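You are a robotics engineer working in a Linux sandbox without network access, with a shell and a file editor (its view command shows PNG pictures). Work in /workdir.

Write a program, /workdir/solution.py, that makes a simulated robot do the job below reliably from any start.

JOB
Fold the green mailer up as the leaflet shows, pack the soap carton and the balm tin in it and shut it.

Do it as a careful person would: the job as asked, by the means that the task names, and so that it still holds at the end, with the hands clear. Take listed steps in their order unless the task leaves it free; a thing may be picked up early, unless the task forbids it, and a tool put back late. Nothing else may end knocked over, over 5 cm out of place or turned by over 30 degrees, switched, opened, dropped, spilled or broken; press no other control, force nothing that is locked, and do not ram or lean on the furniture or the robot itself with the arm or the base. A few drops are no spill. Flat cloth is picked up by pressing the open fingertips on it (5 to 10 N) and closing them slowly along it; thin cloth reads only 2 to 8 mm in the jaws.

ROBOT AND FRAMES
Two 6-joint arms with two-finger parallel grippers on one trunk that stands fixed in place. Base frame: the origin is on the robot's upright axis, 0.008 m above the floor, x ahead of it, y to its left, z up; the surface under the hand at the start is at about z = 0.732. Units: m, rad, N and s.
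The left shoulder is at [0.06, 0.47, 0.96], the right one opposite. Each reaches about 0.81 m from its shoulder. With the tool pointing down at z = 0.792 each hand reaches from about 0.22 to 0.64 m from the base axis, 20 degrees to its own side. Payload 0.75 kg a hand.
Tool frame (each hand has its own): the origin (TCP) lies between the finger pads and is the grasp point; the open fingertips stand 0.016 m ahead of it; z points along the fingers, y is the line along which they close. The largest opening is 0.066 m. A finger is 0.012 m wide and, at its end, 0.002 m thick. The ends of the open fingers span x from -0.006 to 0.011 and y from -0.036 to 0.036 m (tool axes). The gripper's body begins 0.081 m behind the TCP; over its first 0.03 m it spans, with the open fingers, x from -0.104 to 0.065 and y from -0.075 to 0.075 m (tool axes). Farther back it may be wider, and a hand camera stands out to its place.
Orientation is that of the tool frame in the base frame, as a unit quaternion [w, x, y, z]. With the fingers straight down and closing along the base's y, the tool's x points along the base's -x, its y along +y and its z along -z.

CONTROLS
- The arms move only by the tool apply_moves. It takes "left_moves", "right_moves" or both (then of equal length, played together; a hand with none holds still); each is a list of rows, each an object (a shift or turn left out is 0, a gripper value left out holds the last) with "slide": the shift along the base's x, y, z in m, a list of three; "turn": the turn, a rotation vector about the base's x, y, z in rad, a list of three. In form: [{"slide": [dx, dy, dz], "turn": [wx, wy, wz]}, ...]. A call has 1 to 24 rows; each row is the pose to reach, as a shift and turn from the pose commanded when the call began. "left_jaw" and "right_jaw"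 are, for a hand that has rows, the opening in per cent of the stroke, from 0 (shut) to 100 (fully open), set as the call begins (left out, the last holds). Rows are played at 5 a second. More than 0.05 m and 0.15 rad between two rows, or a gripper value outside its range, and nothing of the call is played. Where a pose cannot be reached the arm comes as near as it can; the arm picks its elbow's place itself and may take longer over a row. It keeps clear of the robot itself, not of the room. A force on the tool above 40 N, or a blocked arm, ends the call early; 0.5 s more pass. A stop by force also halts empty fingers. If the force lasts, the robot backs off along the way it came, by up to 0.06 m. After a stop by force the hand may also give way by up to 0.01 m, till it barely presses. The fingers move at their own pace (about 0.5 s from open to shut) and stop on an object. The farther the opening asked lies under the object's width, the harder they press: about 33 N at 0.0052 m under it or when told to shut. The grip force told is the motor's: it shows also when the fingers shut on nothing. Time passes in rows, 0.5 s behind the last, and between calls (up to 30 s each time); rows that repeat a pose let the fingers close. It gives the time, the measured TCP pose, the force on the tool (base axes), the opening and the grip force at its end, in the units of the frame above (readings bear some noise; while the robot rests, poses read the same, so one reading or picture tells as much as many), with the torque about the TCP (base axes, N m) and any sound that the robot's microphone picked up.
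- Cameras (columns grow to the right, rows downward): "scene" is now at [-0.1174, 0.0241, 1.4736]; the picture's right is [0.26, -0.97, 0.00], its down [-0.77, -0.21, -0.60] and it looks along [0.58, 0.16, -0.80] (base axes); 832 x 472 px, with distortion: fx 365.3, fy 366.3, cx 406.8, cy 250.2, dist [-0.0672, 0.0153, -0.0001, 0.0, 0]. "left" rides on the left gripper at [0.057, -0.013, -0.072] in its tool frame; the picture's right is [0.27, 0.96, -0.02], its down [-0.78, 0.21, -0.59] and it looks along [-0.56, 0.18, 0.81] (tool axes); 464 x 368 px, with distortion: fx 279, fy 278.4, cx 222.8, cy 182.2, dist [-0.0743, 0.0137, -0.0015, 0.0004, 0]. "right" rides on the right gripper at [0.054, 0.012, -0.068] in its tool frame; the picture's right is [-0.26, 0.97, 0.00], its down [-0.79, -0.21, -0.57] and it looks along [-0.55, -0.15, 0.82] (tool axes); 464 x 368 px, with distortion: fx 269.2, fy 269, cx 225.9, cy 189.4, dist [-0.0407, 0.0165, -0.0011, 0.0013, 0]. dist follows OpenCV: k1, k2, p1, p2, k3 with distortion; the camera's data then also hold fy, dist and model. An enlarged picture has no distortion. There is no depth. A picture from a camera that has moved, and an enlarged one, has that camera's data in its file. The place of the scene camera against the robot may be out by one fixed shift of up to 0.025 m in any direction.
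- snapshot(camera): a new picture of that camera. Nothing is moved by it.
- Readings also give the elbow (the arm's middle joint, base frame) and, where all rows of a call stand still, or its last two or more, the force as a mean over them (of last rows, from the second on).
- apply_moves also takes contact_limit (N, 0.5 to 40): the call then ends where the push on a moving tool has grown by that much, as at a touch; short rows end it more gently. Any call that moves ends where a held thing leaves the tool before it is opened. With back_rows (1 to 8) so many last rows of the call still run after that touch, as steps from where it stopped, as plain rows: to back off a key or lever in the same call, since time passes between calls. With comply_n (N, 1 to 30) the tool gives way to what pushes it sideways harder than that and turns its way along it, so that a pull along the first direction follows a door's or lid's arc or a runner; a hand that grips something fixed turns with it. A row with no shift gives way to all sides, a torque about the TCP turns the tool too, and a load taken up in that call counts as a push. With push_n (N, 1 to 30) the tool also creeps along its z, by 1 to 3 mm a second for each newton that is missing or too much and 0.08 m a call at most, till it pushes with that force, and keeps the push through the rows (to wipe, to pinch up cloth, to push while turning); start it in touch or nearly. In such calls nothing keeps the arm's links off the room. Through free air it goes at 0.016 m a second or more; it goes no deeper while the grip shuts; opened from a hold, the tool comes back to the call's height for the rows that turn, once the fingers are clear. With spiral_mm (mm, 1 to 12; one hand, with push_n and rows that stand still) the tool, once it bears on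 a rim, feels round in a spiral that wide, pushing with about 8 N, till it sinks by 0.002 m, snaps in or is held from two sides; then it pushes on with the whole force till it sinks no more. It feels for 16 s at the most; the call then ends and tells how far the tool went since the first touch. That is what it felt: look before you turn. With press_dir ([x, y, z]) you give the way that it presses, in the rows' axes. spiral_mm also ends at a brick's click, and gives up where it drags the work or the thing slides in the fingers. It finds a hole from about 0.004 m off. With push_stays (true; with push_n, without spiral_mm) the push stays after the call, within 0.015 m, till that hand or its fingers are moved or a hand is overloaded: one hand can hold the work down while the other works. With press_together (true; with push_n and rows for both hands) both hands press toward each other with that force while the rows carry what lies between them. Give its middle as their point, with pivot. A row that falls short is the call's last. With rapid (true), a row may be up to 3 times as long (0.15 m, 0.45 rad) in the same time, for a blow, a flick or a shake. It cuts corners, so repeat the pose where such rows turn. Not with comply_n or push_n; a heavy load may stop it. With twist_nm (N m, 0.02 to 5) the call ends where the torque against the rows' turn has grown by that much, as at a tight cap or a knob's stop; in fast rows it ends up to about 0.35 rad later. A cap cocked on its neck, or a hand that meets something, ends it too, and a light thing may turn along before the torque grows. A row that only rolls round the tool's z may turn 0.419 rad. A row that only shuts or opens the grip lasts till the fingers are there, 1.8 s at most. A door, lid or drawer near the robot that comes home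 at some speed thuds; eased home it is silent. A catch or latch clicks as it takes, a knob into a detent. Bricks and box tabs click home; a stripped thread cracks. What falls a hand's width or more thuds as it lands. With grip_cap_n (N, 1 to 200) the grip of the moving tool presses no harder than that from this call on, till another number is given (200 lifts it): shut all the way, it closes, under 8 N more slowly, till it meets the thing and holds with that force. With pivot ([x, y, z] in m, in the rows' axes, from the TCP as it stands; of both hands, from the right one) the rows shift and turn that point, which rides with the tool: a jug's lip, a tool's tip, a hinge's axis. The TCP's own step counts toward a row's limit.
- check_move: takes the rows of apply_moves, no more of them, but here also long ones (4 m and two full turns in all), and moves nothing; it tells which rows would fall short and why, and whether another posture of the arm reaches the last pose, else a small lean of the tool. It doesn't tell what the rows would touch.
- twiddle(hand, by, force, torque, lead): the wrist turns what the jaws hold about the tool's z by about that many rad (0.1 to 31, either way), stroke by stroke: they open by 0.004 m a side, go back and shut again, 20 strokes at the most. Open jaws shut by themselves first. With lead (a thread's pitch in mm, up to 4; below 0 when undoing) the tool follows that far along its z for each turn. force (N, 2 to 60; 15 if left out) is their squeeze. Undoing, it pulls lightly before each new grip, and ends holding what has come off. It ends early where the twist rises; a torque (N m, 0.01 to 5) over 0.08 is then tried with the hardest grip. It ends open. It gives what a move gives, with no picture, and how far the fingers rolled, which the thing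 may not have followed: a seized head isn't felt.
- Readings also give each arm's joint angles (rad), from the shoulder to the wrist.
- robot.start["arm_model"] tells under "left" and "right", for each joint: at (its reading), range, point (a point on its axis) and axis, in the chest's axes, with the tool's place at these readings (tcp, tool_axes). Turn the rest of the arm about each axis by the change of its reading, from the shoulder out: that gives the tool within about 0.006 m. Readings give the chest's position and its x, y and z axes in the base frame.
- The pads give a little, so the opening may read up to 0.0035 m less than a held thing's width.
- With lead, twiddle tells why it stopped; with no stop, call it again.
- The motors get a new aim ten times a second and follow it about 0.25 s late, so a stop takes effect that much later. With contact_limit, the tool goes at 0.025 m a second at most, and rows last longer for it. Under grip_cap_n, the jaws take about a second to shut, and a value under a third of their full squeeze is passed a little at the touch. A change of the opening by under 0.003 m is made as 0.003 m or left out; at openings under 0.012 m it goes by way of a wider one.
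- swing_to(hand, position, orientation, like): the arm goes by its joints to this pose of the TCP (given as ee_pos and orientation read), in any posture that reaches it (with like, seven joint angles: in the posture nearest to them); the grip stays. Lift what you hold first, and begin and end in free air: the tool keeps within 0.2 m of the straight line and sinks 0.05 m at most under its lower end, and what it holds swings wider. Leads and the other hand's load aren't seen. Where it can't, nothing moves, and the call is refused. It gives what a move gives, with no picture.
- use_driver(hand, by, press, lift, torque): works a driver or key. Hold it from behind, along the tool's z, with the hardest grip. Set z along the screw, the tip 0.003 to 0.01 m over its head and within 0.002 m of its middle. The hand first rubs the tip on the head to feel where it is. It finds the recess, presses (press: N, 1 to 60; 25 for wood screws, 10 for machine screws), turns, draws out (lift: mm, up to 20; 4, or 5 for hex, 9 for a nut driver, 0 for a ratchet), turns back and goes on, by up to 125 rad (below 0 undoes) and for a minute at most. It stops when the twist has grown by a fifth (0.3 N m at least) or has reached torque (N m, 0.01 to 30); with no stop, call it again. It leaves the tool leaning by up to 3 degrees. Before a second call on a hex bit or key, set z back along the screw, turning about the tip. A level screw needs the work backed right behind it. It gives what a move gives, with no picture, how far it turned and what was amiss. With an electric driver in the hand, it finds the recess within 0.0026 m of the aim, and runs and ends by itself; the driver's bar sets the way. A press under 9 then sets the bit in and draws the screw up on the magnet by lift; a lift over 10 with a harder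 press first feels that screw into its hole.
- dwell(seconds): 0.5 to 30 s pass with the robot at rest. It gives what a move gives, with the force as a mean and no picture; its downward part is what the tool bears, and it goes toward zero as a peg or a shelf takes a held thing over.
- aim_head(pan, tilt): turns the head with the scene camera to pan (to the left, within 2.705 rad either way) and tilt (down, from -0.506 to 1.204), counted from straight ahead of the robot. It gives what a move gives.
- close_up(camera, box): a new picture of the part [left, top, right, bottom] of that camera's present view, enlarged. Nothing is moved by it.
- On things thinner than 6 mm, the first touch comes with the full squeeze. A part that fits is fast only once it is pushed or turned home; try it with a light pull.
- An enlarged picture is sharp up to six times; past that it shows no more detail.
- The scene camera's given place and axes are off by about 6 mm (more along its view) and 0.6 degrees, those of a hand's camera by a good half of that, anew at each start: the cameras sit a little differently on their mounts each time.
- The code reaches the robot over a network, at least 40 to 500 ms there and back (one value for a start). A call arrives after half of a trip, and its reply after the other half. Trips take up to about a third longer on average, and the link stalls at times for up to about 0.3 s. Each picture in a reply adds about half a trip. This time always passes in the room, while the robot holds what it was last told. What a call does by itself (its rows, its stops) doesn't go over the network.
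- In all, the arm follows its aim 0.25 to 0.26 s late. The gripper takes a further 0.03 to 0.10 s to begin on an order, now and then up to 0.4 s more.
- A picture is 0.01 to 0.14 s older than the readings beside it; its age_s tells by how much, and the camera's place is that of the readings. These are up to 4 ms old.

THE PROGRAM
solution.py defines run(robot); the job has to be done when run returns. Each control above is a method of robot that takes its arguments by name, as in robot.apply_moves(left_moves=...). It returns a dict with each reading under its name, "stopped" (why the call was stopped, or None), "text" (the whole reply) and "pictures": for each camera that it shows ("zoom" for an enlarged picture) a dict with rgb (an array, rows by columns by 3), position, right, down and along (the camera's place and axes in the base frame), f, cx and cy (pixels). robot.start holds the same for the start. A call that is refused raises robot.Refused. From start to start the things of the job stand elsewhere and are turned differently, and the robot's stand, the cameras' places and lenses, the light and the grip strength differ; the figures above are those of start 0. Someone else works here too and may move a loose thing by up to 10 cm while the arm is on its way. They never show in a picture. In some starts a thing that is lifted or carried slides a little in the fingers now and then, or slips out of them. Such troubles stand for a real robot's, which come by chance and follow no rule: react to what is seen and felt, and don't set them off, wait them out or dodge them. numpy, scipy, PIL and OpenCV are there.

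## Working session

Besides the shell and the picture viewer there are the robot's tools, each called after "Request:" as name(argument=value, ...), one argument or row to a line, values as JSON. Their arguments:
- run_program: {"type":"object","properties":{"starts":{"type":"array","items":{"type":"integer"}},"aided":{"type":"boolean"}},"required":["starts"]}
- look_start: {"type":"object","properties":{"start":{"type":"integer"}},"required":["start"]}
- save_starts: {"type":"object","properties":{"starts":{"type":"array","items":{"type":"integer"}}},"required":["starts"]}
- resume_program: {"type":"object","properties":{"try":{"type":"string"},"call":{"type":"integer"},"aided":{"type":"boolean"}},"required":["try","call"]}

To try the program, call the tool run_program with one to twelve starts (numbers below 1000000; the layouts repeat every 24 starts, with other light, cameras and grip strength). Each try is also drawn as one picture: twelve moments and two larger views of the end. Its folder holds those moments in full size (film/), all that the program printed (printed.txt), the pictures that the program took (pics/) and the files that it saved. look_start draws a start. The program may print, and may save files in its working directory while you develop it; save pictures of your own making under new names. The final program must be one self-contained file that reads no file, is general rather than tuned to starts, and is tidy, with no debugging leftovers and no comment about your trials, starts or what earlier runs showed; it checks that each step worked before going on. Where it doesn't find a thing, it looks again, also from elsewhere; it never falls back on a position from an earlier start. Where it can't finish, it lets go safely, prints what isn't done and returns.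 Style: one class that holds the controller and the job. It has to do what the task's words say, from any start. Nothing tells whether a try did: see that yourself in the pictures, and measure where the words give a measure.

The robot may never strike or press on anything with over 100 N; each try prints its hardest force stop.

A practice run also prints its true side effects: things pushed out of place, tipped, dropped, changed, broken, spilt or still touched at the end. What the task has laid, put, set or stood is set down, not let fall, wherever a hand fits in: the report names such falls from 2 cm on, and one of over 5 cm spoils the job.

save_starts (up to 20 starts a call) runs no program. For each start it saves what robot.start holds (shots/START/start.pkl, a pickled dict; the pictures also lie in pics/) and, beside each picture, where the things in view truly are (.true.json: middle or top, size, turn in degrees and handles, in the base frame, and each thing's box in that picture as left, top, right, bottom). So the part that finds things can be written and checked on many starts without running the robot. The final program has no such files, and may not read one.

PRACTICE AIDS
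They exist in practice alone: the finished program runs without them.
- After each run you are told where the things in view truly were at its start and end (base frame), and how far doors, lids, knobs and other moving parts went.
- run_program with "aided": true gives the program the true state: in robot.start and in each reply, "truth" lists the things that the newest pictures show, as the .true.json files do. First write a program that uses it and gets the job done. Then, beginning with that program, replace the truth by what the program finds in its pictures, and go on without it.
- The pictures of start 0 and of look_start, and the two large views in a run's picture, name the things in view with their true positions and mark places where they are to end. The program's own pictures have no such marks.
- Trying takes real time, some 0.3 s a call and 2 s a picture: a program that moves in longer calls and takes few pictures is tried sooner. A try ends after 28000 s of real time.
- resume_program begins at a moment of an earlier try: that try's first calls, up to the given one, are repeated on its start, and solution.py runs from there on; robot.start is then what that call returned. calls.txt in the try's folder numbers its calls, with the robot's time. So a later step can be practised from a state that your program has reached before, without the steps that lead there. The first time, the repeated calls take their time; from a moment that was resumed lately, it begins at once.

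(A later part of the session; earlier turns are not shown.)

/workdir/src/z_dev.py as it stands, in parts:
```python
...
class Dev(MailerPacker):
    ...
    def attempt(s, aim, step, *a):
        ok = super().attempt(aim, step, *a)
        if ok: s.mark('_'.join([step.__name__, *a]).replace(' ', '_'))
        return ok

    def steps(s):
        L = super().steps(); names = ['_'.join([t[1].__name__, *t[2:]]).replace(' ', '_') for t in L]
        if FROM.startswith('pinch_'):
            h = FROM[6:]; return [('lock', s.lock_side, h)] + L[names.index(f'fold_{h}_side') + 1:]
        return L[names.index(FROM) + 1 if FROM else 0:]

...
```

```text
truly, parts that move: green mailer back wall turns from 90 (shut) to 0 (open) degrees: -0 at the start, -0 to 135.7 on the way, 91.2 at the end; green mailer front wall turns from 90 (shut) to 0 (open) degrees: 0 at the start, 0 to 140 on the way, 89.2 at the end; green mailer left outer wall turns from 90 (shut) to 0 (open) degrees: -0 at the start, -0 to 90.4 on the way, 89.6 at the end; green mailer left back ear turns from 90 (shut) to 0 (open) degrees: 0 at the start, -1.7 to 141.8 on the way, 89.5 at the end; green mailer left front ear turns from 90 (shut) to 0 (open) degrees: -0 at the start, -7.4 to 159.9 on the way, 89.5 at the end; green mailer right inner wall turns from 90 (shut) to 0 (open) degrees: 0 at the start, -0.1 to 110 on the way, 98.1 at the end; green mailer right outer wall turns from 90 (shut) to 0 (open) degrees: -0 at the start, -0 to 90.4 on the way, 89.6 at the end; green mailer left wall top turns from 90 (shut) to 0 (open) degrees: 0 at the start, -0.1 to 99.3 on the way, 82.2 at the end
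Could not pack the soap carton: the soap carton did not come up
The mailer is folded, packed and shut.

start 17: the program ran to its end; ended at 1204 s after 456 calls; force stops 0; side effects: none; picture: runs/102_start17/film.png
truly, at the start (base frame, m): green mailer middle [0.372, 0.158, 0.739], turned -77.0 degrees; soap carton middle [0.546, -0.233, 0.756], turned 163.0 degrees; green mailer inside top [0.376, 0.159, 0.741], turned -77.0 degrees; balm tin middle [0.593, -0.138, 0.755], turned 149.0 degrees; green mailer front wall middle [0.286, 0.139, 0.739], turned to 0.0 degrees (shut 90.0, open 0.0); green mailer right front ear middle [0.312, 0.027, 0.739], turned to -0.0 degrees (shut 90.0, open 0.0); green mailer left front ear middle [0.262, 0.251, 0.739], turned to -0.0 degrees (shut 90.0, open 0.0); green mailer right outer wall middle [0.399, 0.036, 0.739], turned to -0.0 degrees (shut 90.0, open 0.0); green mailer right wall top middle [0.406, 0.002, 0.739], turned to 0.0 degrees (shut 90.0, open 0.0); green mailer left outer wall middle [0.344, 0.28, 0.739], turned to -0.0 degrees (shut 90.0, open 0.0); green mailer back wall middle [0.458, 0.177, 0.739], turned to -0.0 degrees (shut 90.0, open 0.0); green mailer right inner wall middle [0.414, -0.032, 0.739], turned to 0.0 degrees (shut 90.0, open 0.0); green mailer left wall top middle [0.337, 0.314, 0.739], turned to 0.0 degrees (shut 90.0, open 0.0); green mailer right back ear middle [0.481, 0.064, 0.739], turned to 0.0 degrees (shut 90.0, open 0.0); green mailer left back ear middle [0.431, 0.289, 0.739], turned to 0.0 degrees (shut 90.0, open 0.0); green mailer left inner wall middle [0.329, 0.347, 0.739], turned to 0.0 degrees (shut 90.0, open 0.0)
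truly, at the end (base frame, m): green mailer middle [0.334, 0.105, 0.739], turned -90.0 degrees; soap carton middle [0.339, 0.134, 0.751], turned 179.0 degrees; green mailer inside top [0.338, 0.105, 0.741], turned -90.0 degrees; balm tin middle [0.338, 0.073, 0.749], turned 89.0 degrees; green mailer right wall top middle [0.334, 0.015, 0.803], turned to 80.9 degrees (shut 90.0, open 0.0); order board middle [0.555, -0.192, 0.742], turned -30.0 degrees; green mailer left wall top middle [0.334, 0.196, 0.803], turned to 82.2 degrees (shut 90.0, open 0.0); green mailer right outer wall middle [0.334, 0.012, 0.771], turned to 89.6 degrees (shut 90.0, open 0.0); green mailer right inner wall middle [0.334, 0.019, 0.772], turned to 98.4 degrees (shut 90.0, open 0.0); green mailer right front ear middle [0.302, 0.015, 0.77], turned to 89.5 degrees (shut 90.0, open 0.0); green mailer right lid wing middle [0.334, 0.023, 0.777], turned to 89.9 degrees (shut 90.0, open 0.0); green mailer left outer wall middle [0.334, 0.199, 0.771], turned to 89.6 degrees (shut 90.0, open 0.0); green mailer left inner wall middle [0.334, 0.192, 0.772], turned to 97.0 degrees (shut 90.0, open 0.0); green mailer left lid wing middle [0.335, 0.188, 0.777], turned to 89.3 degrees (shut 90.0, open 0.0); green mailer lid middle [0.334, 0.105, 0.8], turned to 91.1 degrees (shut 90.0, open 0.0); green mailer back wall middle [0.39, 0.105, 0.771], turned to 91.2 degrees (shut 90.0, open 0.0)
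truly, parts that move: green mailer front wall turns from 90 (shut) to 0 (open) degrees: 0 at the start, 0 to 139.8 on the way, 89.2 at the end; green mailer right front ear turns from 90 (shut) to 0 (open) degrees: -0 at the start, -6.9 to 149.2 on the way, 89.5 at the end; green mailer left front ear turns from 90 (shut) to 0 (open) degrees: -0 at the start, -6.9 to 161.3 on the way, 89.5 at the end; green mailer right outer wall turns from 90 (shut) to 0 (open) degrees: -0 at the start, -0.5 to 90.4 on the way, 89.6 at the end; green mailer right wall top turns from 90 (shut) to 0 (open) degrees: 0 at the start, 0 to 92.5 on the way, 80.9 at the end; green mailer left outer wall turns from 90 (shut) to 0 (open) degrees: -0 at the start, -0 to 90.4 on the way, 89.6 at the end; green mailer back wall turns from 90 (shut) to 0 (open) degrees: -0 at the start, -0 to 135.9 on the way, 91.2 at the end; green mailer right inner wall turns from 90 (shut) to 0 (open) degrees: 0 at the start, 0 to 109.2 on the way, 98.4 at the end
The mailer is folded, packed and shut.

start 18: the program ran to its end; ended at 1040 s after 458 calls; force stops 0; side effects: none; picture: runs/102_start18/film.png
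truly, at the start (base frame, m): green mailer middle [0.376, 0.219, 0.746], turned -100.0 degrees; soap carton middle [0.356, -0.143, 0.761], turned 168.0 degrees; green mailer inside top [0.38, 0.218, 0.747], turned -100.0 degrees; balm tin middle [0.471, -0.134, 0.761], turned -117.0 degrees; order board middle [0.409, -0.13, 0.748], turned -96.0 degrees; green mailer front wall middle [0.29, 0.234, 0.746], turned to 0.0 degrees (shut 90.0, open 0.0); green mailer right inner wall middle [0.343, 0.028, 0.746], turned to 0.0 degrees (shut 90.0, open 0.0); green mailer back wall middle [0.463, 0.204, 0.746], turned to -0.0 degrees (shut 90.0, open 0.0); green mailer right outer wall middle [0.355, 0.096, 0.746], turned to -0.0 degrees (shut 90.0, open 0.0); green mailer right front ear middle [0.271, 0.12, 0.746], turned to -0.0 degrees (shut 90.0, open 0.0); green mailer right wall top middle [0.349, 0.061, 0.746], turned to 0.0 degrees (shut 90.0, open 0.0); green mailer right back ear middle [0.442, 0.091, 0.746], turned to 0.0 degrees (shut 90.0, open 0.0); green mailer left outer wall middle [0.397, 0.342, 0.746], turned to -0.0 degrees (shut 90.0, open 0.0); green mailer left front ear middle [0.31, 0.347, 0.746], turned to -0.0 degrees (shut 90.0, open 0.0); green mailer left back ear middle [0.481, 0.318, 0.746], turned to 0.0 degrees (shut 90.0, open 0.0); green mailer left wall top middle [0.403, 0.376, 0.746], turned to 0.0 degrees (shut 90.0, open 0.0)
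truly, at the end (base frame, m): green mailer middle [0.338, 0.103, 0.746], turned -93.0 degrees; soap carton middle [0.336, 0.141, 0.757], turned -6.0 degrees; green mailer inside top [0.342, 0.103, 0.747], turned -93.0 degrees; balm tin middle [0.338, 0.073, 0.757], turned 122.0 degrees; order board middle [0.409, -0.131, 0.748], turned -96.0 degrees; green mailer right wall top middle [0.333, 0.013, 0.81], turned to 80.4 degrees (shut 90.0, open 0.0); green mailer left wall top middle [0.343, 0.193, 0.809], turned to 82.8 degrees (shut 90.0, open 0.0); green mailer right outer wall middle [0.333, 0.01, 0.778], turned to 89.6 degrees (shut 90.0, open 0.0); green mailer right inner wall middle [0.333, 0.017, 0.779], turned to 98.8 degrees (shut 90.0, open 0.0); green mailer right lid wing middle [0.334, 0.021, 0.783], turned to 89.1 degrees (shut 90.0, open 0.0); green mailer right front ear middle [0.301, 0.015, 0.776], turned to 89.5 degrees (shut 90.0, open 0.0); green mailer left outer wall middle [0.343, 0.196, 0.778], turned to 89.6 degrees (shut 90.0, open 0.0); green mailer left inner wall middle [0.342, 0.189, 0.779], turned to 96.5 degrees (shut 90.0, open 0.0); green mailer left lid wing middle [0.343, 0.185, 0.783], turned to 89.1 degrees (shut 90.0, open 0.0); green mailer lid middle [0.338, 0.103, 0.807], turned to 91.1 degrees (shut 90.0, open 0.0); green mailer back wall middle [0.393, 0.1, 0.778], turned to 91.2 degrees (shut 90.0, open 0.0)
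truly, parts that move: green mailer front wall turns from 90 (shut) to 0 (open) degrees: 0 at the start, 0 to 140.1 on the way, 89.2 at the end; green mailer right inner wall turns from 90 (shut) to 0 (open) degrees: 0 at the start, 0 to 107.2 on the way, 98.8 at the end; green mailer back wall turns from 90 (shut) to 0 (open) degrees: -0 at the start, -0 to 136.1 on the way, 91.2 at the end; green mailer right outer wall turns from 90 (shut) to 0 (open) degrees: -0 at the start, -0.2 to 90.4 on the way, 89.6 at the end; green mailer right front ear turns from 90 (shut) to 0 (open) degrees: -0 at the start, -7.7 to 149.8 on the way, 89.5 at the end; green mailer right wall top turns from 90 (shut) to 0 (open) degrees: 0 at the start, 0 to 92.1 on the way, 80.4 at the end; green mailer right back ear turns from 90 (shut) to 0 (open) degrees: 0 at the start, -3.8 to 150 on the way, 89.5 at the end; green mailer left outer wall turns from 90 (shut) to 0 (open) degrees: -0 at the start, -0 to 90.4 on the way, 89.6 at the end
The mailer is folded, packed and shut.

start 19: the program ran to its end; ended at 1099 s after 459 calls; force stops 0; side effects: none; picture: runs/102_start19/film.png
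truly, at the start (base frame, m): green mailer middle [0.411, 0.21, 0.739], turned -73.0 degrees; soap carton middle [0.633, -0.076, 0.756], turned 63.0 degrees; green mailer inside top [0.415, 0.211, 0.741], turned -73.0 degrees; balm tin middle [0.551, -0.075, 0.754], turned 81.0 degrees; green mailer front wall middle [0.327, 0.184, 0.739], turned to 0.0 degrees (shut 90.0, open 0.0); green mailer left outer wall middle [0.375, 0.33, 0.739], turned to -0.0 degrees (shut 90.0, open 0.0); green mailer left front ear middle [0.295, 0.295, 0.739], turned to -0.0 degrees (shut 90.0, open 0.0); green mailer left wall top middle [0.364, 0.363, 0.739], turned to 0.0 degrees (shut 90.0, open 0.0); green mailer back wall middle [0.495, 0.236, 0.739], turned to -0.0 degrees (shut 90.0, open 0.0); green mailer left back ear middle [0.46, 0.345, 0.739], turned to 0.0 degrees (shut 90.0, open 0.0); green mailer left inner wall middle [0.354, 0.396, 0.739], turned to 0.0 degrees (shut 90.0, open 0.0); green mailer right front ear middle [0.362, 0.075, 0.739], turned to -0.0 degrees (shut 90.0, open 0.0); green mailer right outer wall middle [0.448, 0.091, 0.739], turned to -0.0 degrees (shut 90.0, open 0.0); green mailer right back ear middle [0.528, 0.126, 0.739], turned to 0.0 degrees (shut 90.0, open 0.0); green mailer right wall top middle [0.458, 0.057, 0.739], turned to 0.0 degrees (shut 90.0, open 0.0); green mailer lid middle [0.578, 0.261, 0.739], turned to -0.0 degrees (shut 90.0, open 0.0)
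truly, at the end (base frame, m): green mailer middle [0.332, 0.108, 0.739], turned -91.0 degrees; soap carton middle [0.332, 0.144, 0.751], turned -6.0 degrees; green mailer inside top [0.336, 0.108, 0.741], turned -91.0 degrees; balm tin middle [0.32, 0.076, 0.749], turned 22.0 degrees; green mailer right wall top middle [0.33, 0.018, 0.803], turned to 81.3 degrees (shut 90.0, open 0.0); green mailer left wall top middle [0.333, 0.198, 0.803], turned to 82.8 degrees (shut 90.0, open 0.0); green mailer right outer wall middle [0.33, 0.014, 0.771], turned to 89.6 degrees (shut 90.0, open 0.0); green mailer right inner wall middle [0.33, 0.021, 0.773], turned to 97.9 degrees (shut 90.0, open 0.0); green mailer right front ear middle [0.298, 0.018, 0.77], turned to 89.5 degrees (shut 90.0, open 0.0); green mailer right lid wing middle [0.331, 0.025, 0.777], turned to 89.1 degrees (shut 90.0, open 0.0); green mailer left outer wall middle [0.333, 0.201, 0.771], turned to 89.6 degrees (shut 90.0, open 0.0); green mailer left inner wall middle [0.333, 0.194, 0.772], turned to 96.5 degrees (shut 90.0, open 0.0); green mailer left lid wing middle [0.334, 0.19, 0.777], turned to 90.1 degrees (shut 90.0, open 0.0); order board middle [0.602, -0.086, 0.742], turned 89.0 degrees; green mailer lid middle [0.332, 0.108, 0.8], turned to 91.2 degrees (shut 90.0, open 0.0); green mailer back wall middle [0.388, 0.107, 0.771], turned to 91.2 degrees (shut 90.0, open 0.0)
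truly, parts that move: green mailer front wall turns from 90 (shut) to 0 (open) degrees: 0 at the start, 0 to 139.8 on the way, 89.2 at the end; green mailer left outer wall turns from 90 (shut) to 0 (open) degrees: -0 at the start, -0 to 90.4 on the way, 89.6 at the end; green mailer left front ear turns from 90 (shut) to 0 (open) degrees: -0 at the start, -7 to 162.9 on the way, 89.5 at the end; green mailer left wall top turns from 90 (shut) to 0 (open) degrees: 0 at the start, 0 to 99.2 on the way, 82.8 at the end; green mailer back wall turns from 90 (shut) to 0 (open) degrees: -0 at the start, -0 to 136.1 on the way, 91.2 at the end; green mailer left back ear turns from 90 (shut) to 0 (open) degrees: 0 at the start, -2.1 to 142.6 on the way, 89.5 at the end; green mailer left inner wall turns from 90 (shut) to 0 (open) degrees: 0 at the start, 0 to 99.5 on the way, 96.5 at the end; green mailer right front ear turns from 90 (shut) to 0 (open) degrees: -0 at the start, -7 to 149.5 on the way, 89.5 at the end
The mailer is folded, packed and shut.

start 20: the program ran to its end; ended at 1056 s after 464 calls; force stops 0; side effects: none; picture: runs/102_start20/film.png
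truly, at the start (base frame, m): green mailer middle [0.32, 0.108, 0.745], turned -123.0 degrees; soap carton middle [0.478, -0.267, 0.761], turned -8.0 degrees; green mailer inside top [0.324, 0.106, 0.747], turned -123.0 degrees; balm tin middle [0.37, -0.257, 0.761], turned 137.0 degrees; green mailer right outer wall middle [0.252, 0.004, 0.745], turned to -0.0 degrees (shut 90.0, open 0.0); green mailer front wall middle [0.247, 0.157, 0.745], turned to 0.0 degrees (shut 90.0, open 0.0); green mailer right wall top middle [0.232, -0.025, 0.745], turned to 0.0 degrees (shut 90.0, open 0.0); green mailer back wall middle [0.394, 0.06, 0.745], turned to -0.0 degrees (shut 90.0, open 0.0); green mailer right back ear middle [0.329, -0.035, 0.745], turned to 0.0 degrees (shut 90.0, open 0.0); green mailer right inner wall middle [0.213, -0.054, 0.745], turned to 0.0 degrees (shut 90.0, open 0.0); green mailer right lid wing middle [0.408, -0.076, 0.745], turned to 0.0 degrees (shut 90.0, open 0.0); green mailer left outer wall middle [0.389, 0.213, 0.745], turned to -0.0 degrees (shut 90.0, open 0.0); green mailer left front ear middle [0.311, 0.252, 0.745], turned to -0.0 degrees (shut 90.0, open 0.0); order board middle [0.43, -0.259, 0.748], turned 91.0 degrees; green mailer left back ear middle [0.456, 0.157, 0.745], turned to 0.0 degrees (shut 90.0, open 0.0); green mailer lid middle [0.466, 0.012, 0.745], turned to -0.0 degrees (shut 90.0, open 0.0)
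truly, at the end (base frame, m): green mailer middle [0.311, 0.105, 0.745], turned -96.0 degrees; soap carton middle [0.312, 0.138, 0.756], turned -9.0 degrees; green mailer inside top [0.315, 0.105, 0.747], turned -96.0 degrees; balm tin middle [0.304, 0.072, 0.756], turned 12.0 degrees; order board middle [0.437, -0.256, 0.748], turned 90.0 degrees; green mailer left wall top middle [0.319, 0.195, 0.809], turned to 81.1 degrees (shut 90.0, open 0.0); green mailer right wall top middle [0.302, 0.016, 0.809], turned to 81.0 degrees (shut 90.0, open 0.0); green mailer left outer wall middle [0.32, 0.198, 0.777], turned to 89.6 degrees (shut 90.0, open 0.0); green mailer right outer wall middle [0.302, 0.012, 0.777], turned to 89.6 degrees (shut 90.0, open 0.0); green mailer left inner wall middle [0.319, 0.191, 0.778], turned to 98.2 degrees (shut 90.0, open 0.0); green mailer left lid wing middle [0.319, 0.187, 0.783], turned to 89.1 degrees (shut 90.0, open 0.0); green mailer right inner wall middle [0.302, 0.019, 0.778], turned to 98.3 degrees (shut 90.0, open 0.0); green mailer right lid wing middle [0.303, 0.023, 0.783], turned to 89.1 degrees (shut 90.0, open 0.0); green mailer right front ear middle [0.27, 0.019, 0.776], turned to 89.5 degrees (shut 90.0, open 0.0); green mailer lid middle [0.311, 0.105, 0.806], turned to 91.1 degrees (shut 90.0, open 0.0); green mailer back wall middle [0.366, 0.1, 0.777], turned to 91.2 degrees (shut 90.0, open 0.0)
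truly, parts that move: green mailer right outer wall turns from 90 (shut) to 0 (open) degrees: -0 at the start, -0 to 90.4 on the way, 89.6 at the end; green mailer front wall turns from 90 (shut) to 0 (open) degrees: 0 at the start, 0 to 139.8 on the way, 89.2 at the end; green mailer right wall top turns from 90 (shut) to 0 (open) degrees: 0 at the start, 0 to 91.3 on the way, 81 at the end; green mailer back wall turns from 90 (shut) to 0 (open) degrees: -0 at the start, -0 to 135.7 on the way, 91.2 at the end; green mailer right back ear turns from 90 (shut) to 0 (open) degrees: 0 at the start, -3.2 to 147.7 on the way, 89.5 at the end; green mailer right inner wall turns from 90 (shut) to 0 (open) degrees: 0 at the start, 0 to 108.4 on the way, 98.3 at the end; green mailer right lid wing turns from 90 (shut) to 0 (open) degrees: 0 at the start, -25.5 to 148 on the way, 89.1 at the end; green mailer left outer wall turns from 90 (shut) to 0 (open) degrees: -0 at the start, -0 to 90.4 on the way, 89.6 at the end
The mailer is folded, packed and shut.

start 21: the program ran to its end; ended at 995 s after 412 calls; force stops 0; side effects: order box right side is still touched; order box right inner is still touched; order box front is still touched; picture: runs/102_start21/film.png
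truly, at the start (base frame, m): green mailer middle [0.33, 0.113, 0.743], turned -64.0 degrees; soap carton middle [0.41, -0.213, 0.759], turned -141.0 degrees; green mailer inside top [0.334, 0.115, 0.744], turned -64.0 degrees; balm tin middle [0.335, -0.157, 0.757], turned 104.0 degrees; order board middle [0.364, -0.183, 0.745], turned 66.0 degrees; green mailer right front ear middle [0.303, -0.028, 0.743], turned to -0.0 degrees (shut 90.0, open 0.0); green mailer right inner wall middle [0.415, -0.061, 0.743], turned to 0.0 degrees (shut 90.0, open 0.0); green mailer right wall top middle [0.4, -0.03, 0.743], turned to 0.0 degrees (shut 90.0, open 0.0); green mailer back wall middle [0.409, 0.152, 0.743], turned to -0.0 degrees (shut 90.0, open 0.0); green mailer front wall middle [0.251, 0.075, 0.743], turned to 0.0 degrees (shut 90.0, open 0.0); green mailer right outer wall middle [0.385, 0.001, 0.743], turned to -0.0 degrees (shut 90.0, open 0.0); green mailer left outer wall middle [0.275, 0.226, 0.743], turned to -0.0 degrees (shut 90.0, open 0.0); green mailer left back ear middle [0.358, 0.255, 0.743], turned to 0.0 degrees (shut 90.0, open 0.0); green mailer left front ear middle [0.202, 0.179, 0.743], turned to -0.0 degrees (shut 90.0, open 0.0); green mailer left wall top middle [0.26, 0.257, 0.743], turned to 0.0 degrees (shut 90.0, open 0.0); green mailer right back ear middle [0.458, 0.048, 0.743], turned to 0.0 degrees (shut 90.0, open 0.0)
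truly, at the end (base frame, m): green mailer middle [0.304, -0.197, 0.909], turned -75.0 degrees; balm tin middle [0.335, -0.157, 0.757], turned 104.0 degrees; green mailer right outer wall middle [0.343, -0.264, 0.971], turned to 88.7 degrees (shut 90.0, open 0.0); green mailer right inner wall middle [0.343, -0.246, 0.969], turned to 104.3 degrees (shut 90.0, open 0.0); green mailer right front ear middle [0.314, -0.258, 0.991], turned to 89.3 degrees (shut 90.0, open 0.0); green mailer right wall top middle [0.36, -0.246, 0.994], turned to 53.6 degrees (shut 90.0, open 0.0); green mailer right back ear middle [0.372, -0.262, 0.95], turned to 89.3 degrees (shut 90.0, open 0.0); green mailer front wall middle [0.271, -0.179, 0.965], turned to 82.9 degrees (shut 90.0, open 0.0); green mailer back wall middle [0.37, -0.186, 0.896], turned to 82.7 degrees (shut 90.0, open 0.0); green mailer right lid wing middle [0.462, -0.241, 0.979], turned to -0.4 degrees (shut 90.0, open 0.0); green mailer lid middle [0.437, -0.15, 0.934], turned to -21.3 degrees (shut 90.0, open 0.0); green mailer left front ear middle [0.272, -0.103, 0.915], turned to 95.3 degrees (shut 90.0, open 0.0); green mailer left back ear middle [0.329, -0.102, 0.871], turned to 80.7 degrees (shut 90.0, open 0.0); green mailer left outer wall middle [0.278, -0.086, 0.859], turned to 9.1 degrees (shut 90.0, open 0.0); green mailer tuck flap middle [0.502, -0.115, 0.969], turned to 19.6 degrees (shut 90.0, open 0.0); green mailer left lid wing middle [0.412, -0.058, 0.889], turned to 0.0 degrees (shut 90.0, open 0.0)
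truly, parts that move: green mailer right front ear turns from 90 (shut) to 0 (open) degrees: -0 at the start, -8.6 to 151.1 on the way, 89.3 at the end; green mailer right inner wall turns from 90 (shut) to 0 (open) degrees: 0 at the start, 0 to 121 on the way, 104.3 at the end; green mailer right wall top turns from 90 (shut) to 0 (open) degrees: 0 at the start, 0 to 71.8 on the way, 53.6 at the end; green mailer back wall turns from 90 (shut) to 0 (open) degrees: -0 at the start, -0 to 136.1 on the way, 82.7 at the end; green mailer front wall turns from 90 (shut) to 0 (open) degrees: 0 at the start, 0 to 140.6 on the way, 82.9 at the end; green mailer right outer wall turns from 90 (shut) to 0 (open) degrees: -0 at the start, -0 to 93.1 on the way, 88.7 at the end; green mailer left outer wall turns from 90 (shut) to 0 (open) degrees: -0 at the start, -0 to 23.3 on the way, 9.1 at the end; green mailer left back ear turns from 90 (shut) to 0 (open) degrees: 0 at the start, -2.1 to 137 on the way, 80.7 at the end
Could not lock the right side: the tabs of the right side did not click home
Could not lock the left side: the mailer is not where it should be
Could not lock the left side: the mailer is not where it should be
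Could not lock the left side: the mailer is not where it should be
Could not lock the left side: the mailer is not where it should be
Not done: lock the left side, turn the box for packing, pack the soap carton, pack the balm tin, fold the tuck, fold the left wing, fold the right wing, shut the lid

start 22: the program ran to its end; ended at 1068 s after 471 calls; force stops 0; side effects: none; picture: runs/102_start22/film.png
truly, at the start (base frame, m): green mailer middle [0.389, 0.106, 0.733], turned -41.0 degrees; soap carton middle [0.629, -0.202, 0.749], turned -67.0 degrees; green mailer inside top [0.392, 0.109, 0.734], turned -41.0 degrees; balm tin middle [0.549, -0.219, 0.749], turned -145.0 degrees; green mailer back wall middle [0.447, 0.172, 0.733], turned to -0.0 degrees (shut 90.0, open 0.0); green mailer left back ear middle [0.36, 0.247, 0.733], turned to 0.0 degrees (shut 90.0, open 0.0); green mailer left outer wall middle [0.295, 0.188, 0.733], turned to -0.0 degrees (shut 90.0, open 0.0); green mailer left wall top middle [0.269, 0.211, 0.733], turned to 0.0 degrees (shut 90.0, open 0.0); green mailer left lid wing middle [0.425, 0.307, 0.733], turned to 0.0 degrees (shut 90.0, open 0.0); green mailer lid middle [0.504, 0.237, 0.733], turned to -0.0 degrees (shut 90.0, open 0.0); green mailer front wall middle [0.332, 0.04, 0.733], turned to 0.0 degrees (shut 90.0, open 0.0); green mailer left front ear middle [0.246, 0.116, 0.733], turned to -0.0 degrees (shut 90.0, open 0.0); green mailer left inner wall middle [0.243, 0.233, 0.733], turned to 0.0 degrees (shut 90.0, open 0.0); green mailer right back ear middle [0.533, 0.095, 0.733], turned to 0.0 degrees (shut 90.0, open 0.0); green mailer right outer wall middle [0.484, 0.024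, 0.733], turned to -0.0 degrees (shut 90.0, open 0.0); green mailer right lid wing middle [0.584, 0.168, 0.733], turned to 0.0 degrees (shut 90.0, open 0.0)
truly, at the end (base frame, m): green mailer middle [0.326, 0.103, 0.733], turned -94.0 degrees; soap carton middle [0.329, 0.137, 0.744], turned 174.0 degrees; green mailer inside top [0.33, 0.103, 0.734], turned -94.0 degrees; balm tin middle [0.325, 0.072, 0.744], turned 112.0 degrees; green mailer right wall top middle [0.32, 0.013, 0.796], turned to 80.2 degrees (shut 90.0, open 0.0); green mailer left wall top middle [0.331, 0.193, 0.796], turned to 82.9 degrees (shut 90.0, open 0.0); green mailer right outer wall middle [0.32, 0.01, 0.765], turned to 89.6 degrees (shut 90.0, open 0.0); green mailer left outer wall middle [0.331, 0.196, 0.765], turned to 89.6 degrees (shut 90.0, open 0.0); green mailer right inner wall middle [0.32, 0.017, 0.766], turned to 99.1 degrees (shut 90.0, open 0.0); green mailer right lid wing middle [0.321, 0.021, 0.77], turned to 89.6 degrees (shut 90.0, open 0.0); green mailer right front ear middle [0.288, 0.015, 0.763], turned to 89.5 degrees (shut 90.0, open 0.0); order board middle [0.584, -0.217, 0.735], turned 109.0 degrees; green mailer left inner wall middle [0.331, 0.189, 0.766], turned to 96.4 degrees (shut 90.0, open 0.0); green mailer left lid wing middle [0.332, 0.185, 0.77], turned to 90.3 degrees (shut 90.0, open 0.0); orange towel middle [0.522, 0.692, 0.756], its own corners [[0.474, 0.757, 0.736], [0.458, 0.616, 0.746], [0.624, 0.71, 0.734], [0.458, 0.718, 0.785]], 24% lying open; green mailer lid middle [0.326, 0.103, 0.794], turned to 91.2 degrees (shut 90.0, open 0.0)
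truly, parts that move: green mailer back wall turns from 90 (shut) to 0 (open) degrees: -0 at the start, -0 to 135.9 on the way, 91.2 at the end; green mailer left back ear turns from 90 (shut) to 0 (open) degrees: 0 at the start, -1.9 to 144.7 on the way, 89.5 at the end; green mailer left outer wall turns from 90 (shut) to 0 (open) degrees: -0 at the start, -0 to 90.4 on the way, 89.6 at the end; green mailer left wall top turns from 90 (shut) to 0 (open) degrees: 0 at the start, -0.1 to 99.2 on the way, 82.9 at the end; green mailer left lid wing turns from 90 (shut) to 0 (open) degrees: 0 at the start, -1 to 152.1 on the way, 90.3 at the end; green mailer lid turns from 90 (shut) to 0 (open) degrees: -0 at the start, -47.3 to 91.2 on the way, 91.2 at the end; green mailer front wall turns from 90 (shut) to 0 (open) degrees: 0 at the start, 0 to 140.1 on the way, 89.2 at the end; green mailer left front ear turns from 90 (shut) to 0 (open) degrees: -0 at the start, -7.5 to 158.6 on the way, 89.5 at the end
The mailer is folded, packed and shut.

start 23: the program ran to its end; ended at 1050 s after 455 calls; force stops 0; side effects: none; picture: runs/102_start23/film.png
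truly, at the start (base frame, m): green mailer middle [0.35, 0.146, 0.742], turned -86.0 degrees; soap carton middle [0.525, -0.092, 0.758], turned -16.0 degrees; green mailer inside top [0.354, 0.146, 0.744], turned -86.0 degrees; balm tin middle [0.477, -0.149, 0.757], turned 139.0 degrees; green mailer right inner wall middle [0.362, -0.048, 0.742], turned to 0.0 degrees (shut 90.0, open 0.0); green mailer right wall top middle [0.36, -0.014, 0.742], turned to 0.0 degrees (shut 90.0, open 0.0); green mailer right outer wall middle [0.357, 0.021, 0.742], turned to -0.0 degrees (shut 90.0, open 0.0); green mailer right front ear middle [0.27, 0.026, 0.742], turned to -0.0 degrees (shut 90.0, open 0.0); green mailer right back ear middle [0.443, 0.036, 0.742], turned to 0.0 degrees (shut 90.0, open 0.0); green mailer left outer wall middle [0.342, 0.271, 0.742], turned to -0.0 degrees (shut 90.0, open 0.0); order board middle [0.514, -0.12, 0.745], turned 128.0 degrees; green mailer left back ear middle [0.429, 0.266, 0.742], turned to 0.0 degrees (shut 90.0, open 0.0); green mailer back wall middle [0.438, 0.151, 0.742], turned to -0.0 degrees (shut 90.0, open 0.0); green mailer left wall top middle [0.34, 0.305, 0.742], turned to 0.0 degrees (shut 90.0, open 0.0); green mailer left front ear middle [0.256, 0.255, 0.742], turned to -0.0 degrees (shut 90.0, open 0.0); green mailer front wall middle [0.262, 0.141, 0.742], turned to 0.0 degrees (shut 90.0, open 0.0)
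truly, at the end (base frame, m): green mailer middle [0.327, 0.102, 0.742], turned -91.0 degrees; soap carton middle [0.327, 0.138, 0.754], turned -3.0 degrees; green mailer inside top [0.331, 0.102, 0.744], turned -91.0 degrees; balm tin middle [0.331, 0.071, 0.752], turned 41.0 degrees; green mailer right wall top middle [0.325, 0.012, 0.806], turned to 80.9 degrees (shut 90.0, open 0.0); order board middle [0.514, -0.12, 0.745], turned 128.0 degrees; green mailer left wall top middle [0.329, 0.192, 0.806], turned to 83.4 degrees (shut 90.0, open 0.0); green mailer right outer wall middle [0.325, 0.008, 0.774], turned to 89.6 degrees (shut 90.0, open 0.0); green mailer right inner wall middle [0.325, 0.015, 0.776], turned to 98.3 degrees (shut 90.0, open 0.0); green mailer right lid wing middle [0.326, 0.02, 0.78], turned to 89.9 degrees (shut 90.0, open 0.0); green mailer right front ear middle [0.293, 0.012, 0.773], turned to 89.5 degrees (shut 90.0, open 0.0); green mailer left outer wall middle [0.329, 0.195, 0.774], turned to 89.6 degrees (shut 90.0, open 0.0); green mailer left inner wall middle [0.329, 0.188, 0.775], turned to 95.9 degrees (shut 90.0, open 0.0); green mailer left lid wing middle [0.33, 0.184, 0.78], turned to 90.3 degrees (shut 90.0, open 0.0); mailer leaflet middle [0.656, 0.393, 0.874], turned -60.0 degrees; green mailer lid middle [0.327, 0.102, 0.803], turned to 91.2 degrees (shut 90.0, open 0.0)
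truly, parts that move: green mailer right inner wall turns from 90 (shut) to 0 (open) degrees: 0 at the start, 0 to 109.9 on the way, 98.3 at the end; green mailer right wall top turns from 90 (shut) to 0 (open) degrees: 0 at the start, 0 to 93 on the way, 80.9 at the end; green mailer right outer wall turns from 90 (shut) to 0 (open) degrees: -0 at the start, -0.6 to 90.4 on the way, 89.6 at the end; green mailer right front ear turns from 90 (shut) to 0 (open) degrees: -0 at the start, -8.1 to 150.8 on the way, 89.5 at the end; green mailer right back ear turns from 90 (shut) to 0 (open) degrees: 0 at the start, -2.9 to 150.4 on the way, 89.5 at the end; green mailer left outer wall turns from 90 (shut) to 0 (open) degrees: -0 at the start, -0 to 90 on the way, 89.6 at the end; green mailer left back ear turns from 90 (shut) to 0 (open) degrees: 0 at the start, -2.1 to 142.8 on the way, 89.5 at the end; green mailer back wall turns from 90 (shut) to 0 (open) degrees: -0 at the start, -0 to 136 on the way, 91.2 at the end
The mailer is folded, packed and shut.
```

```bash
cd /workdir && python3 - <<'E'
import cv2,glob,numpy as np
fs=sorted(glob.glob('runs/102_start21/pics/*.png'))
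print(' '.join(f.split('/')[-1][:5] for f in fs if int(f.split('/')[-1][:3])>220))
fs=[f for f in fs if 235<int(f.split('/')[-1][:3])<400]
ims=[]
for f in fs[:16]:
    im=cv2.resize(cv2.imread(f),(400,300)); cv2.putText(im,f.split('/')[-1][:5],(5,20),0,.7,(0,0,255),2); ims.append(im)
while len(ims)%4: ims.append(ims[0]*0)
cv2.imwrite('tmp/m.png',np.vstack([np.hstack(ims[i:i+4]) for i in range(0,len(ims),4)]))
E
```

```text
224_z 231_z 234_z 241_z 251_z 258_z 259_l 267_z 268_r 279_z 280_r 320_z 324_z 325_l 334_z 335_l 343_z 344_r 355_z 356_r 389_z 398_z 399_z 400_z 401_z 402_z 403_s 404_z 406_s 407_z 408_z 410_s 411_z 413_s 414_z 421_z 422_s 423_z 424_z 426_s 427_z 428_z 429_z 431_s 432_z 434_s 435_z 436_z 443_z 444_s 445_z 446_z 448_s 449_z 450_z 452_s 453_z 455_s 456_z
```

View /workdir/tmp/m.png

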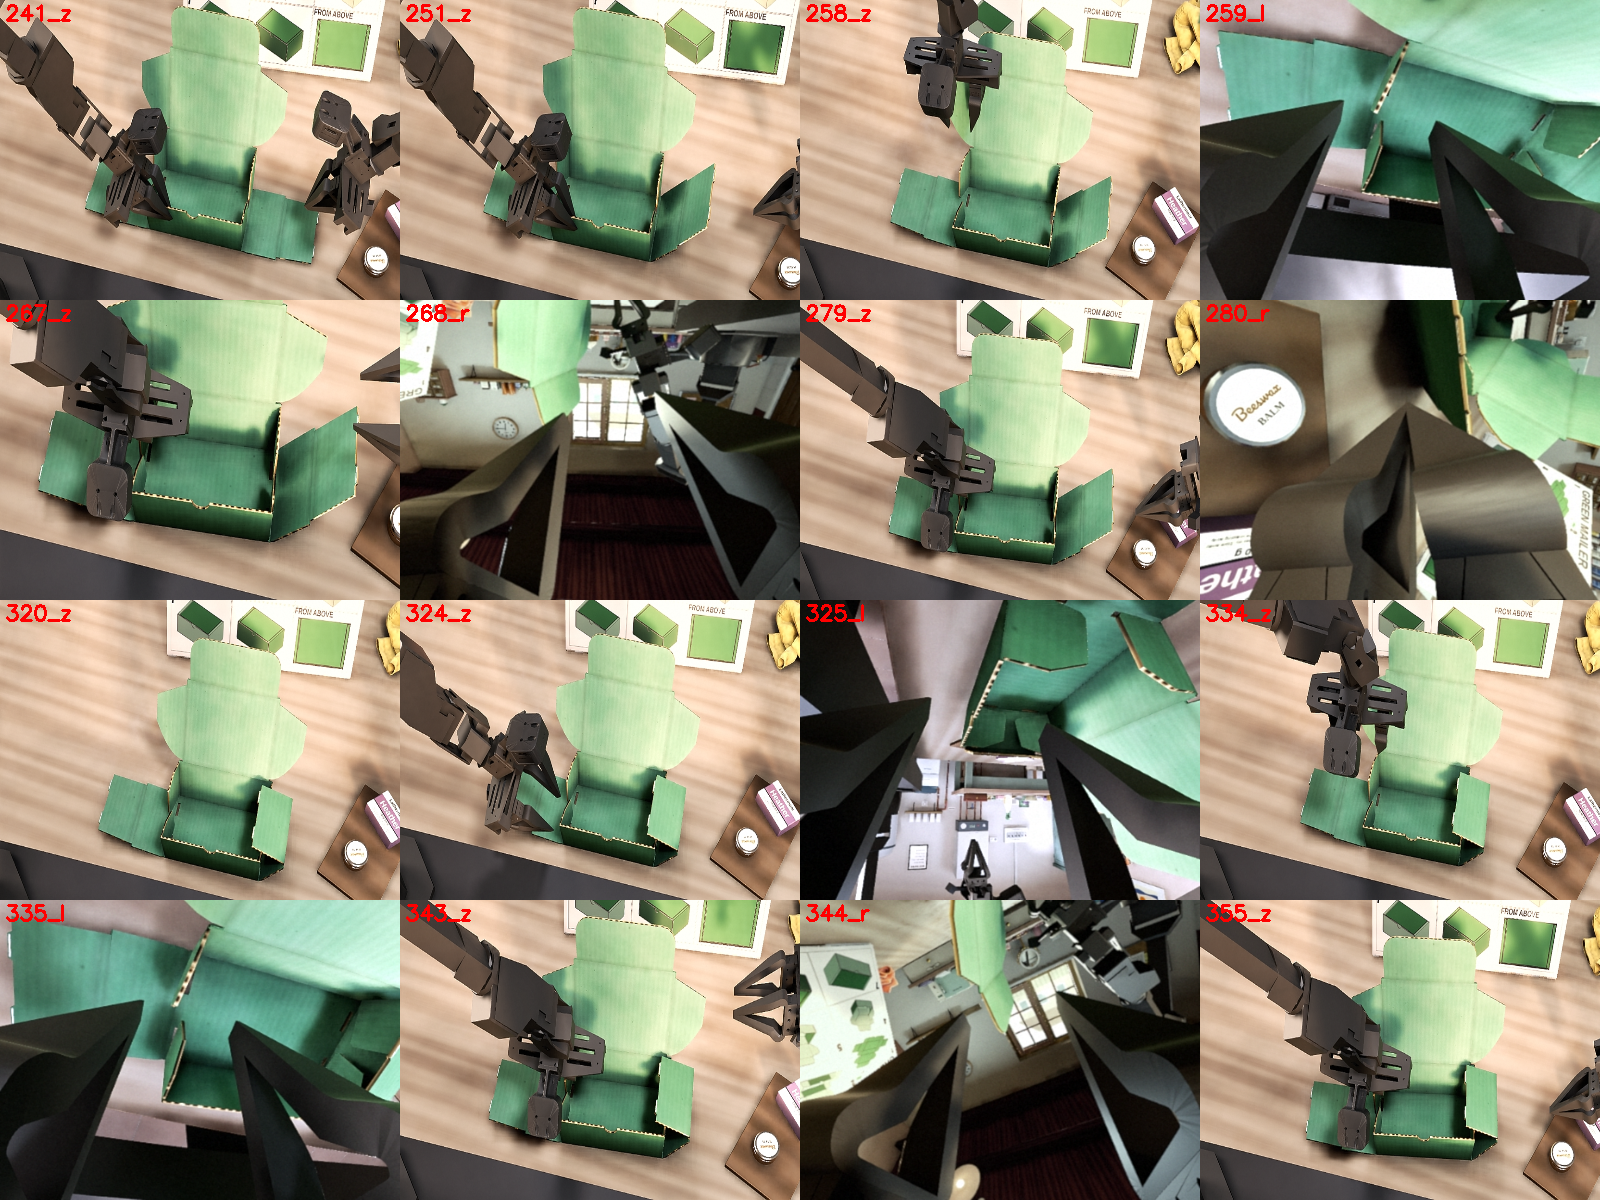

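```bash
cd /workdir && cat > jobs/rs.py <<'E'
def job(d):
    for t in d.steps():
        if not d.attempt(*t) or t[1].__name__ == 'fold_right_side': break
E
./mk rs; grep -n -E 'snapshot|close_up' runs/102_start21/calls.txt | awk -F: '$1>235' | tr '\n' ' ' | cut -c1-900
```

```text
236:236 622.7 s close_up 237:237 624.0 s snapshot 274:274 715.5 s close_up 278:278 727.5 s close_up 279:279 728.8 s snapshot 288:288 748.9 s close_up 289:289 750.3 s snapshot 296:296 766.9 s close_up 297:297 769.5 s snapshot 307:307 799.6 s close_up 308:308 802.1 s snapshot 340:340 878.3 s close_up 348:348 893.9 s close_up 349:349 895.6 s close_up 350:350 897.3 s close_up 351:351 898.8 s close_up 352:352 900.4 s close_up 353:353 902.1 s snapshot 354:354 903.9 s close_up 356:356 906.7 s snapshot 357:357 908.3 s close_up 358:358 909.9 s close_up 360:360 912.8 s snapshot 361:361 914.4 s close_up 363:363 917.7 s snapshot 364:364 919.4 s close_up 371:371 930.5 s close_up 372:372 932.2 s snapshot 373:373 933.8 s close_up 374:374 935.3 s close_up 376:376 938.2 s snapshot 377:377 939.9 s close_up 378:378 941.5 s close_up 379:379 942.5 s close_up 381:381 945.5 s snapshot 382:382 947.2 s close_up 
```

Request:
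run_program(
  starts=[21,45],
  aided=true,
)

```text
start 21: the program ran to its end; ended at 824 s after 328 calls; force stops 0; side effects: none; picture: runs/103_start21/film.png
truly, at the start (base frame, m): green mailer middle [0.33, 0.113, 0.743], turned -64.0 degrees; soap carton middle [0.41, -0.213, 0.759], turned -141.0 degrees; green mailer inside top [0.334, 0.115, 0.744], turned -64.0 degrees; balm tin middle [0.335, -0.157, 0.757], turned 104.0 degrees; order board middle [0.364, -0.183, 0.745], turned 66.0 degrees; green mailer right front ear middle [0.303, -0.028, 0.743], turned to -0.0 degrees (shut 90.0, open 0.0); green mailer right inner wall middle [0.415, -0.061, 0.743], turned to 0.0 degrees (shut 90.0, open 0.0); green mailer right wall top middle [0.4, -0.03, 0.743], turned to 0.0 degrees (shut 90.0, open 0.0); green mailer back wall middle [0.409, 0.152, 0.743], turned to -0.0 degrees (shut 90.0, open 0.0); green mailer front wall middle [0.251, 0.075, 0.743], turned to 0.0 degrees (shut 90.0, open 0.0); green mailer right outer wall middle [0.385, 0.001, 0.743], turned to -0.0 degrees (shut 90.0, open 0.0); green mailer left outer wall middle [0.275, 0.226, 0.743], turned to -0.0 degrees (shut 90.0, open 0.0); green mailer left back ear middle [0.358, 0.255, 0.743], turned to 0.0 degrees (shut 90.0, open 0.0); green mailer left front ear middle [0.202, 0.179, 0.743], turned to -0.0 degrees (shut 90.0, open 0.0); green mailer left wall top middle [0.26, 0.257, 0.743], turned to 0.0 degrees (shut 90.0, open 0.0); green mailer right back ear middle [0.458, 0.048, 0.743], turned to 0.0 degrees (shut 90.0, open 0.0)
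truly, at the end (base frame, m): green mailer middle [0.336, 0.117, 0.743], turned -87.0 degrees; soap carton middle [0.41, -0.213, 0.759], turned -141.0 degrees; green mailer inside top [0.34, 0.118, 0.744], turned -87.0 degrees; balm tin middle [0.335, -0.157, 0.757], turned 104.0 degrees; green mailer left front ear middle [0.297, 0.204, 0.776], turned to 93.9 degrees (shut 90.0, open 0.0); green mailer left wall top middle [0.329, 0.276, 0.753], turned to 0.8 degrees (shut 90.0, open 0.0); green mailer left outer wall middle [0.331, 0.242, 0.748], turned to 8.6 degrees (shut 90.0, open 0.0); green mailer left inner wall middle [0.327, 0.31, 0.759], turned to 0.2 degrees (shut 90.0, open 0.0); green mailer front wall middle [0.276, 0.115, 0.774], turned to 83.6 degrees (shut 90.0, open 0.0); green mailer left back ear middle [0.374, 0.211, 0.779], turned to 84.8 degrees (shut 90.0, open 0.0); green mailer left lid wing middle [0.425, 0.227, 0.855], turned to 0.0 degrees (shut 90.0, open 0.0); green mailer back wall middle [0.403, 0.12, 0.773], turned to 72.0 degrees (shut 90.0, open 0.0); green mailer right front ear middle [0.306, 0.025, 0.776], turned to 89.0 degrees (shut 90.0, open 0.0); order board middle [0.364, -0.183, 0.745], turned 66.0 degrees; green mailer lid middle [0.429, 0.122, 0.855], turned to -0.1 degrees (shut 90.0, open 0.0); green mailer right inner wall middle [0.344, -0.046, 0.815], turned to 1.1 degrees (shut 90.0, open 0.0)
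truly, parts that move: green mailer right front ear turns from 90 (shut) to 0 (open) degrees: -0 at the start, -6.7 to 150.1 on the way, 89 at the end; green mailer right inner wall turns from 90 (shut) to 0 (open) degrees: 0 at the start, 0 to 1.3 on the way, 1.1 at the end; green mailer right wall top turns from 90 (shut) to 0 (open) degrees: 0 at the start, 0 to 1 on the way, 0.9 at the end; green mailer back wall turns from 90 (shut) to 0 (open) degrees: -0 at the start, -0 to 135.9 on the way, 72 at the end; green mailer front wall turns from 90 (shut) to 0 (open) degrees: 0 at the start, 0 to 139.6 on the way, 83.6 at the end; green mailer right outer wall turns from 90 (shut) to 0 (open) degrees: -0 at the start, -0 to 84 on the way, 44.9 at the end; green mailer left outer wall turns from 90 (shut) to 0 (open) degrees: -0 at the start, -0 to 23.9 on the way, 8.6 at the end; green mailer left back ear turns from 90 (shut) to 0 (open) degrees: 0 at the start, -1.9 to 143 on the way, 84.8 at the end

start 45: the program ran to its end; ended at 613 s after 255 calls; force stops 0; side effects: order box is still touched; order box left back ear is still touched; order box right side is still touched; order box right inner is still touched; picture: runs/103_start45/film.png
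truly, at the start (base frame, m): green mailer middle [0.33, 0.113, 0.743], turned -64.0 degrees; soap carton middle [0.41, -0.213, 0.759], turned -141.0 degrees; green mailer inside top [0.334, 0.115, 0.744], turned -64.0 degrees; balm tin middle [0.335, -0.157, 0.757], turned 104.0 degrees; green mailer back wall middle [0.409, 0.152, 0.743], turned to -0.0 degrees (shut 90.0, open 0.0); green mailer left back ear middle [0.357, 0.255, 0.743], turned to 0.0 degrees (shut 90.0, open 0.0); green mailer left outer wall middle [0.275, 0.226, 0.743], turned to -0.0 degrees (shut 90.0, open 0.0); order board middle [0.364, -0.183, 0.745], turned 66.0 degrees; green mailer lid middle [0.487, 0.19, 0.743], turned to -0.0 degrees (shut 90.0, open 0.0); green mailer left lid wing middle [0.441, 0.285, 0.743], turned to 0.0 degrees (shut 90.0, open 0.0); green mailer left wall top middle [0.26, 0.257, 0.743], turned to 0.0 degrees (shut 90.0, open 0.0); green mailer left inner wall middle [0.245, 0.288, 0.743], turned to 0.0 degrees (shut 90.0, open 0.0); green mailer front wall middle [0.251, 0.075, 0.743], turned to 0.0 degrees (shut 90.0, open 0.0); green mailer right back ear middle [0.458, 0.048, 0.743], turned to 0.0 degrees (shut 90.0, open 0.0); green mailer left front ear middle [0.202, 0.179, 0.743], turned to -0.0 degrees (shut 90.0, open 0.0); green mailer right front ear middle [0.303, -0.028, 0.743], turned to -0.0 degrees (shut 90.0, open 0.0)
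truly, at the end (base frame, m): green mailer middle [0.332, 0.113, 0.743], turned -87.0 degrees; soap carton middle [0.41, -0.213, 0.759], turned -141.0 degrees; green mailer inside top [0.336, 0.113, 0.745], turned -87.0 degrees; balm tin middle [0.335, -0.157, 0.757], turned 104.0 degrees; green mailer right outer wall middle [0.337, 0.019, 0.775], turned to 89.9 degrees (shut 90.0, open 0.0); green mailer right inner wall middle [0.337, 0.026, 0.776], turned to 98.8 degrees (shut 90.0, open 0.0); green mailer left back ear middle [0.36, 0.205, 0.774], turned to 88.9 degrees (shut 90.0, open 0.0); green mailer right front ear middle [0.304, 0.021, 0.775], turned to 89.5 degrees (shut 90.0, open 0.0); green mailer right back ear middle [0.369, 0.024, 0.774], turned to 89.5 degrees (shut 90.0, open 0.0); green mailer right wall top middle [0.337, 0.023, 0.807], turned to 81.6 degrees (shut 90.0, open 0.0); green mailer left front ear middle [0.295, 0.2, 0.774], turned to 91.4 degrees (shut 90.0, open 0.0); green mailer left outer wall middle [0.326, 0.237, 0.747], turned to 8.2 degrees (shut 90.0, open 0.0); green mailer left wall top middle [0.324, 0.272, 0.752], turned to 0.8 degrees (shut 90.0, open 0.0); green mailer left lid wing middle [0.406, 0.222, 0.857], turned to 0.0 degrees (shut 90.0, open 0.0); green mailer back wall middle [0.39, 0.116, 0.775], turned to 88.0 degrees (shut 90.0, open 0.0); green mailer front wall middle [0.275, 0.11, 0.774], turned to 87.5 degrees (shut 90.0, open 0.0)
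truly, parts that move: green mailer back wall turns from 90 (shut) to 0 (open) degrees: -0 at the start, -0 to 135.9 on the way, 88 at the end; green mailer left back ear turns from 90 (shut) to 0 (open) degrees: 0 at the start, -1.9 to 140.2 on the way, 88.9 at the end; green mailer left outer wall turns from 90 (shut) to 0 (open) degrees: -0 at the start, -0 to 23.5 on the way, 8.2 at the end; green mailer lid turns from 90 (shut) to 0 (open) degrees: -0 at the start, -45.8 to 9.4 on the way, -25.5 at the end; green mailer left lid wing turns from 90 (shut) to 0 (open) degrees: 0 at the start, 0 to 0 on the way, 0 at the end; green mailer left wall top turns from 90 (shut) to 0 (open) degrees: 0 at the start, 0 to 0.9 on the way, 0.8 at the end; green mailer left inner wall turns from 90 (shut) to 0 (open) degrees: 0 at the start, 0 to 0.3 on the way, 0.3 at the end; green mailer front wall turns from 90 (shut) to 0 (open) degrees: 0 at the start, 0 to 139.7 on the way, 87.5 at the end
```

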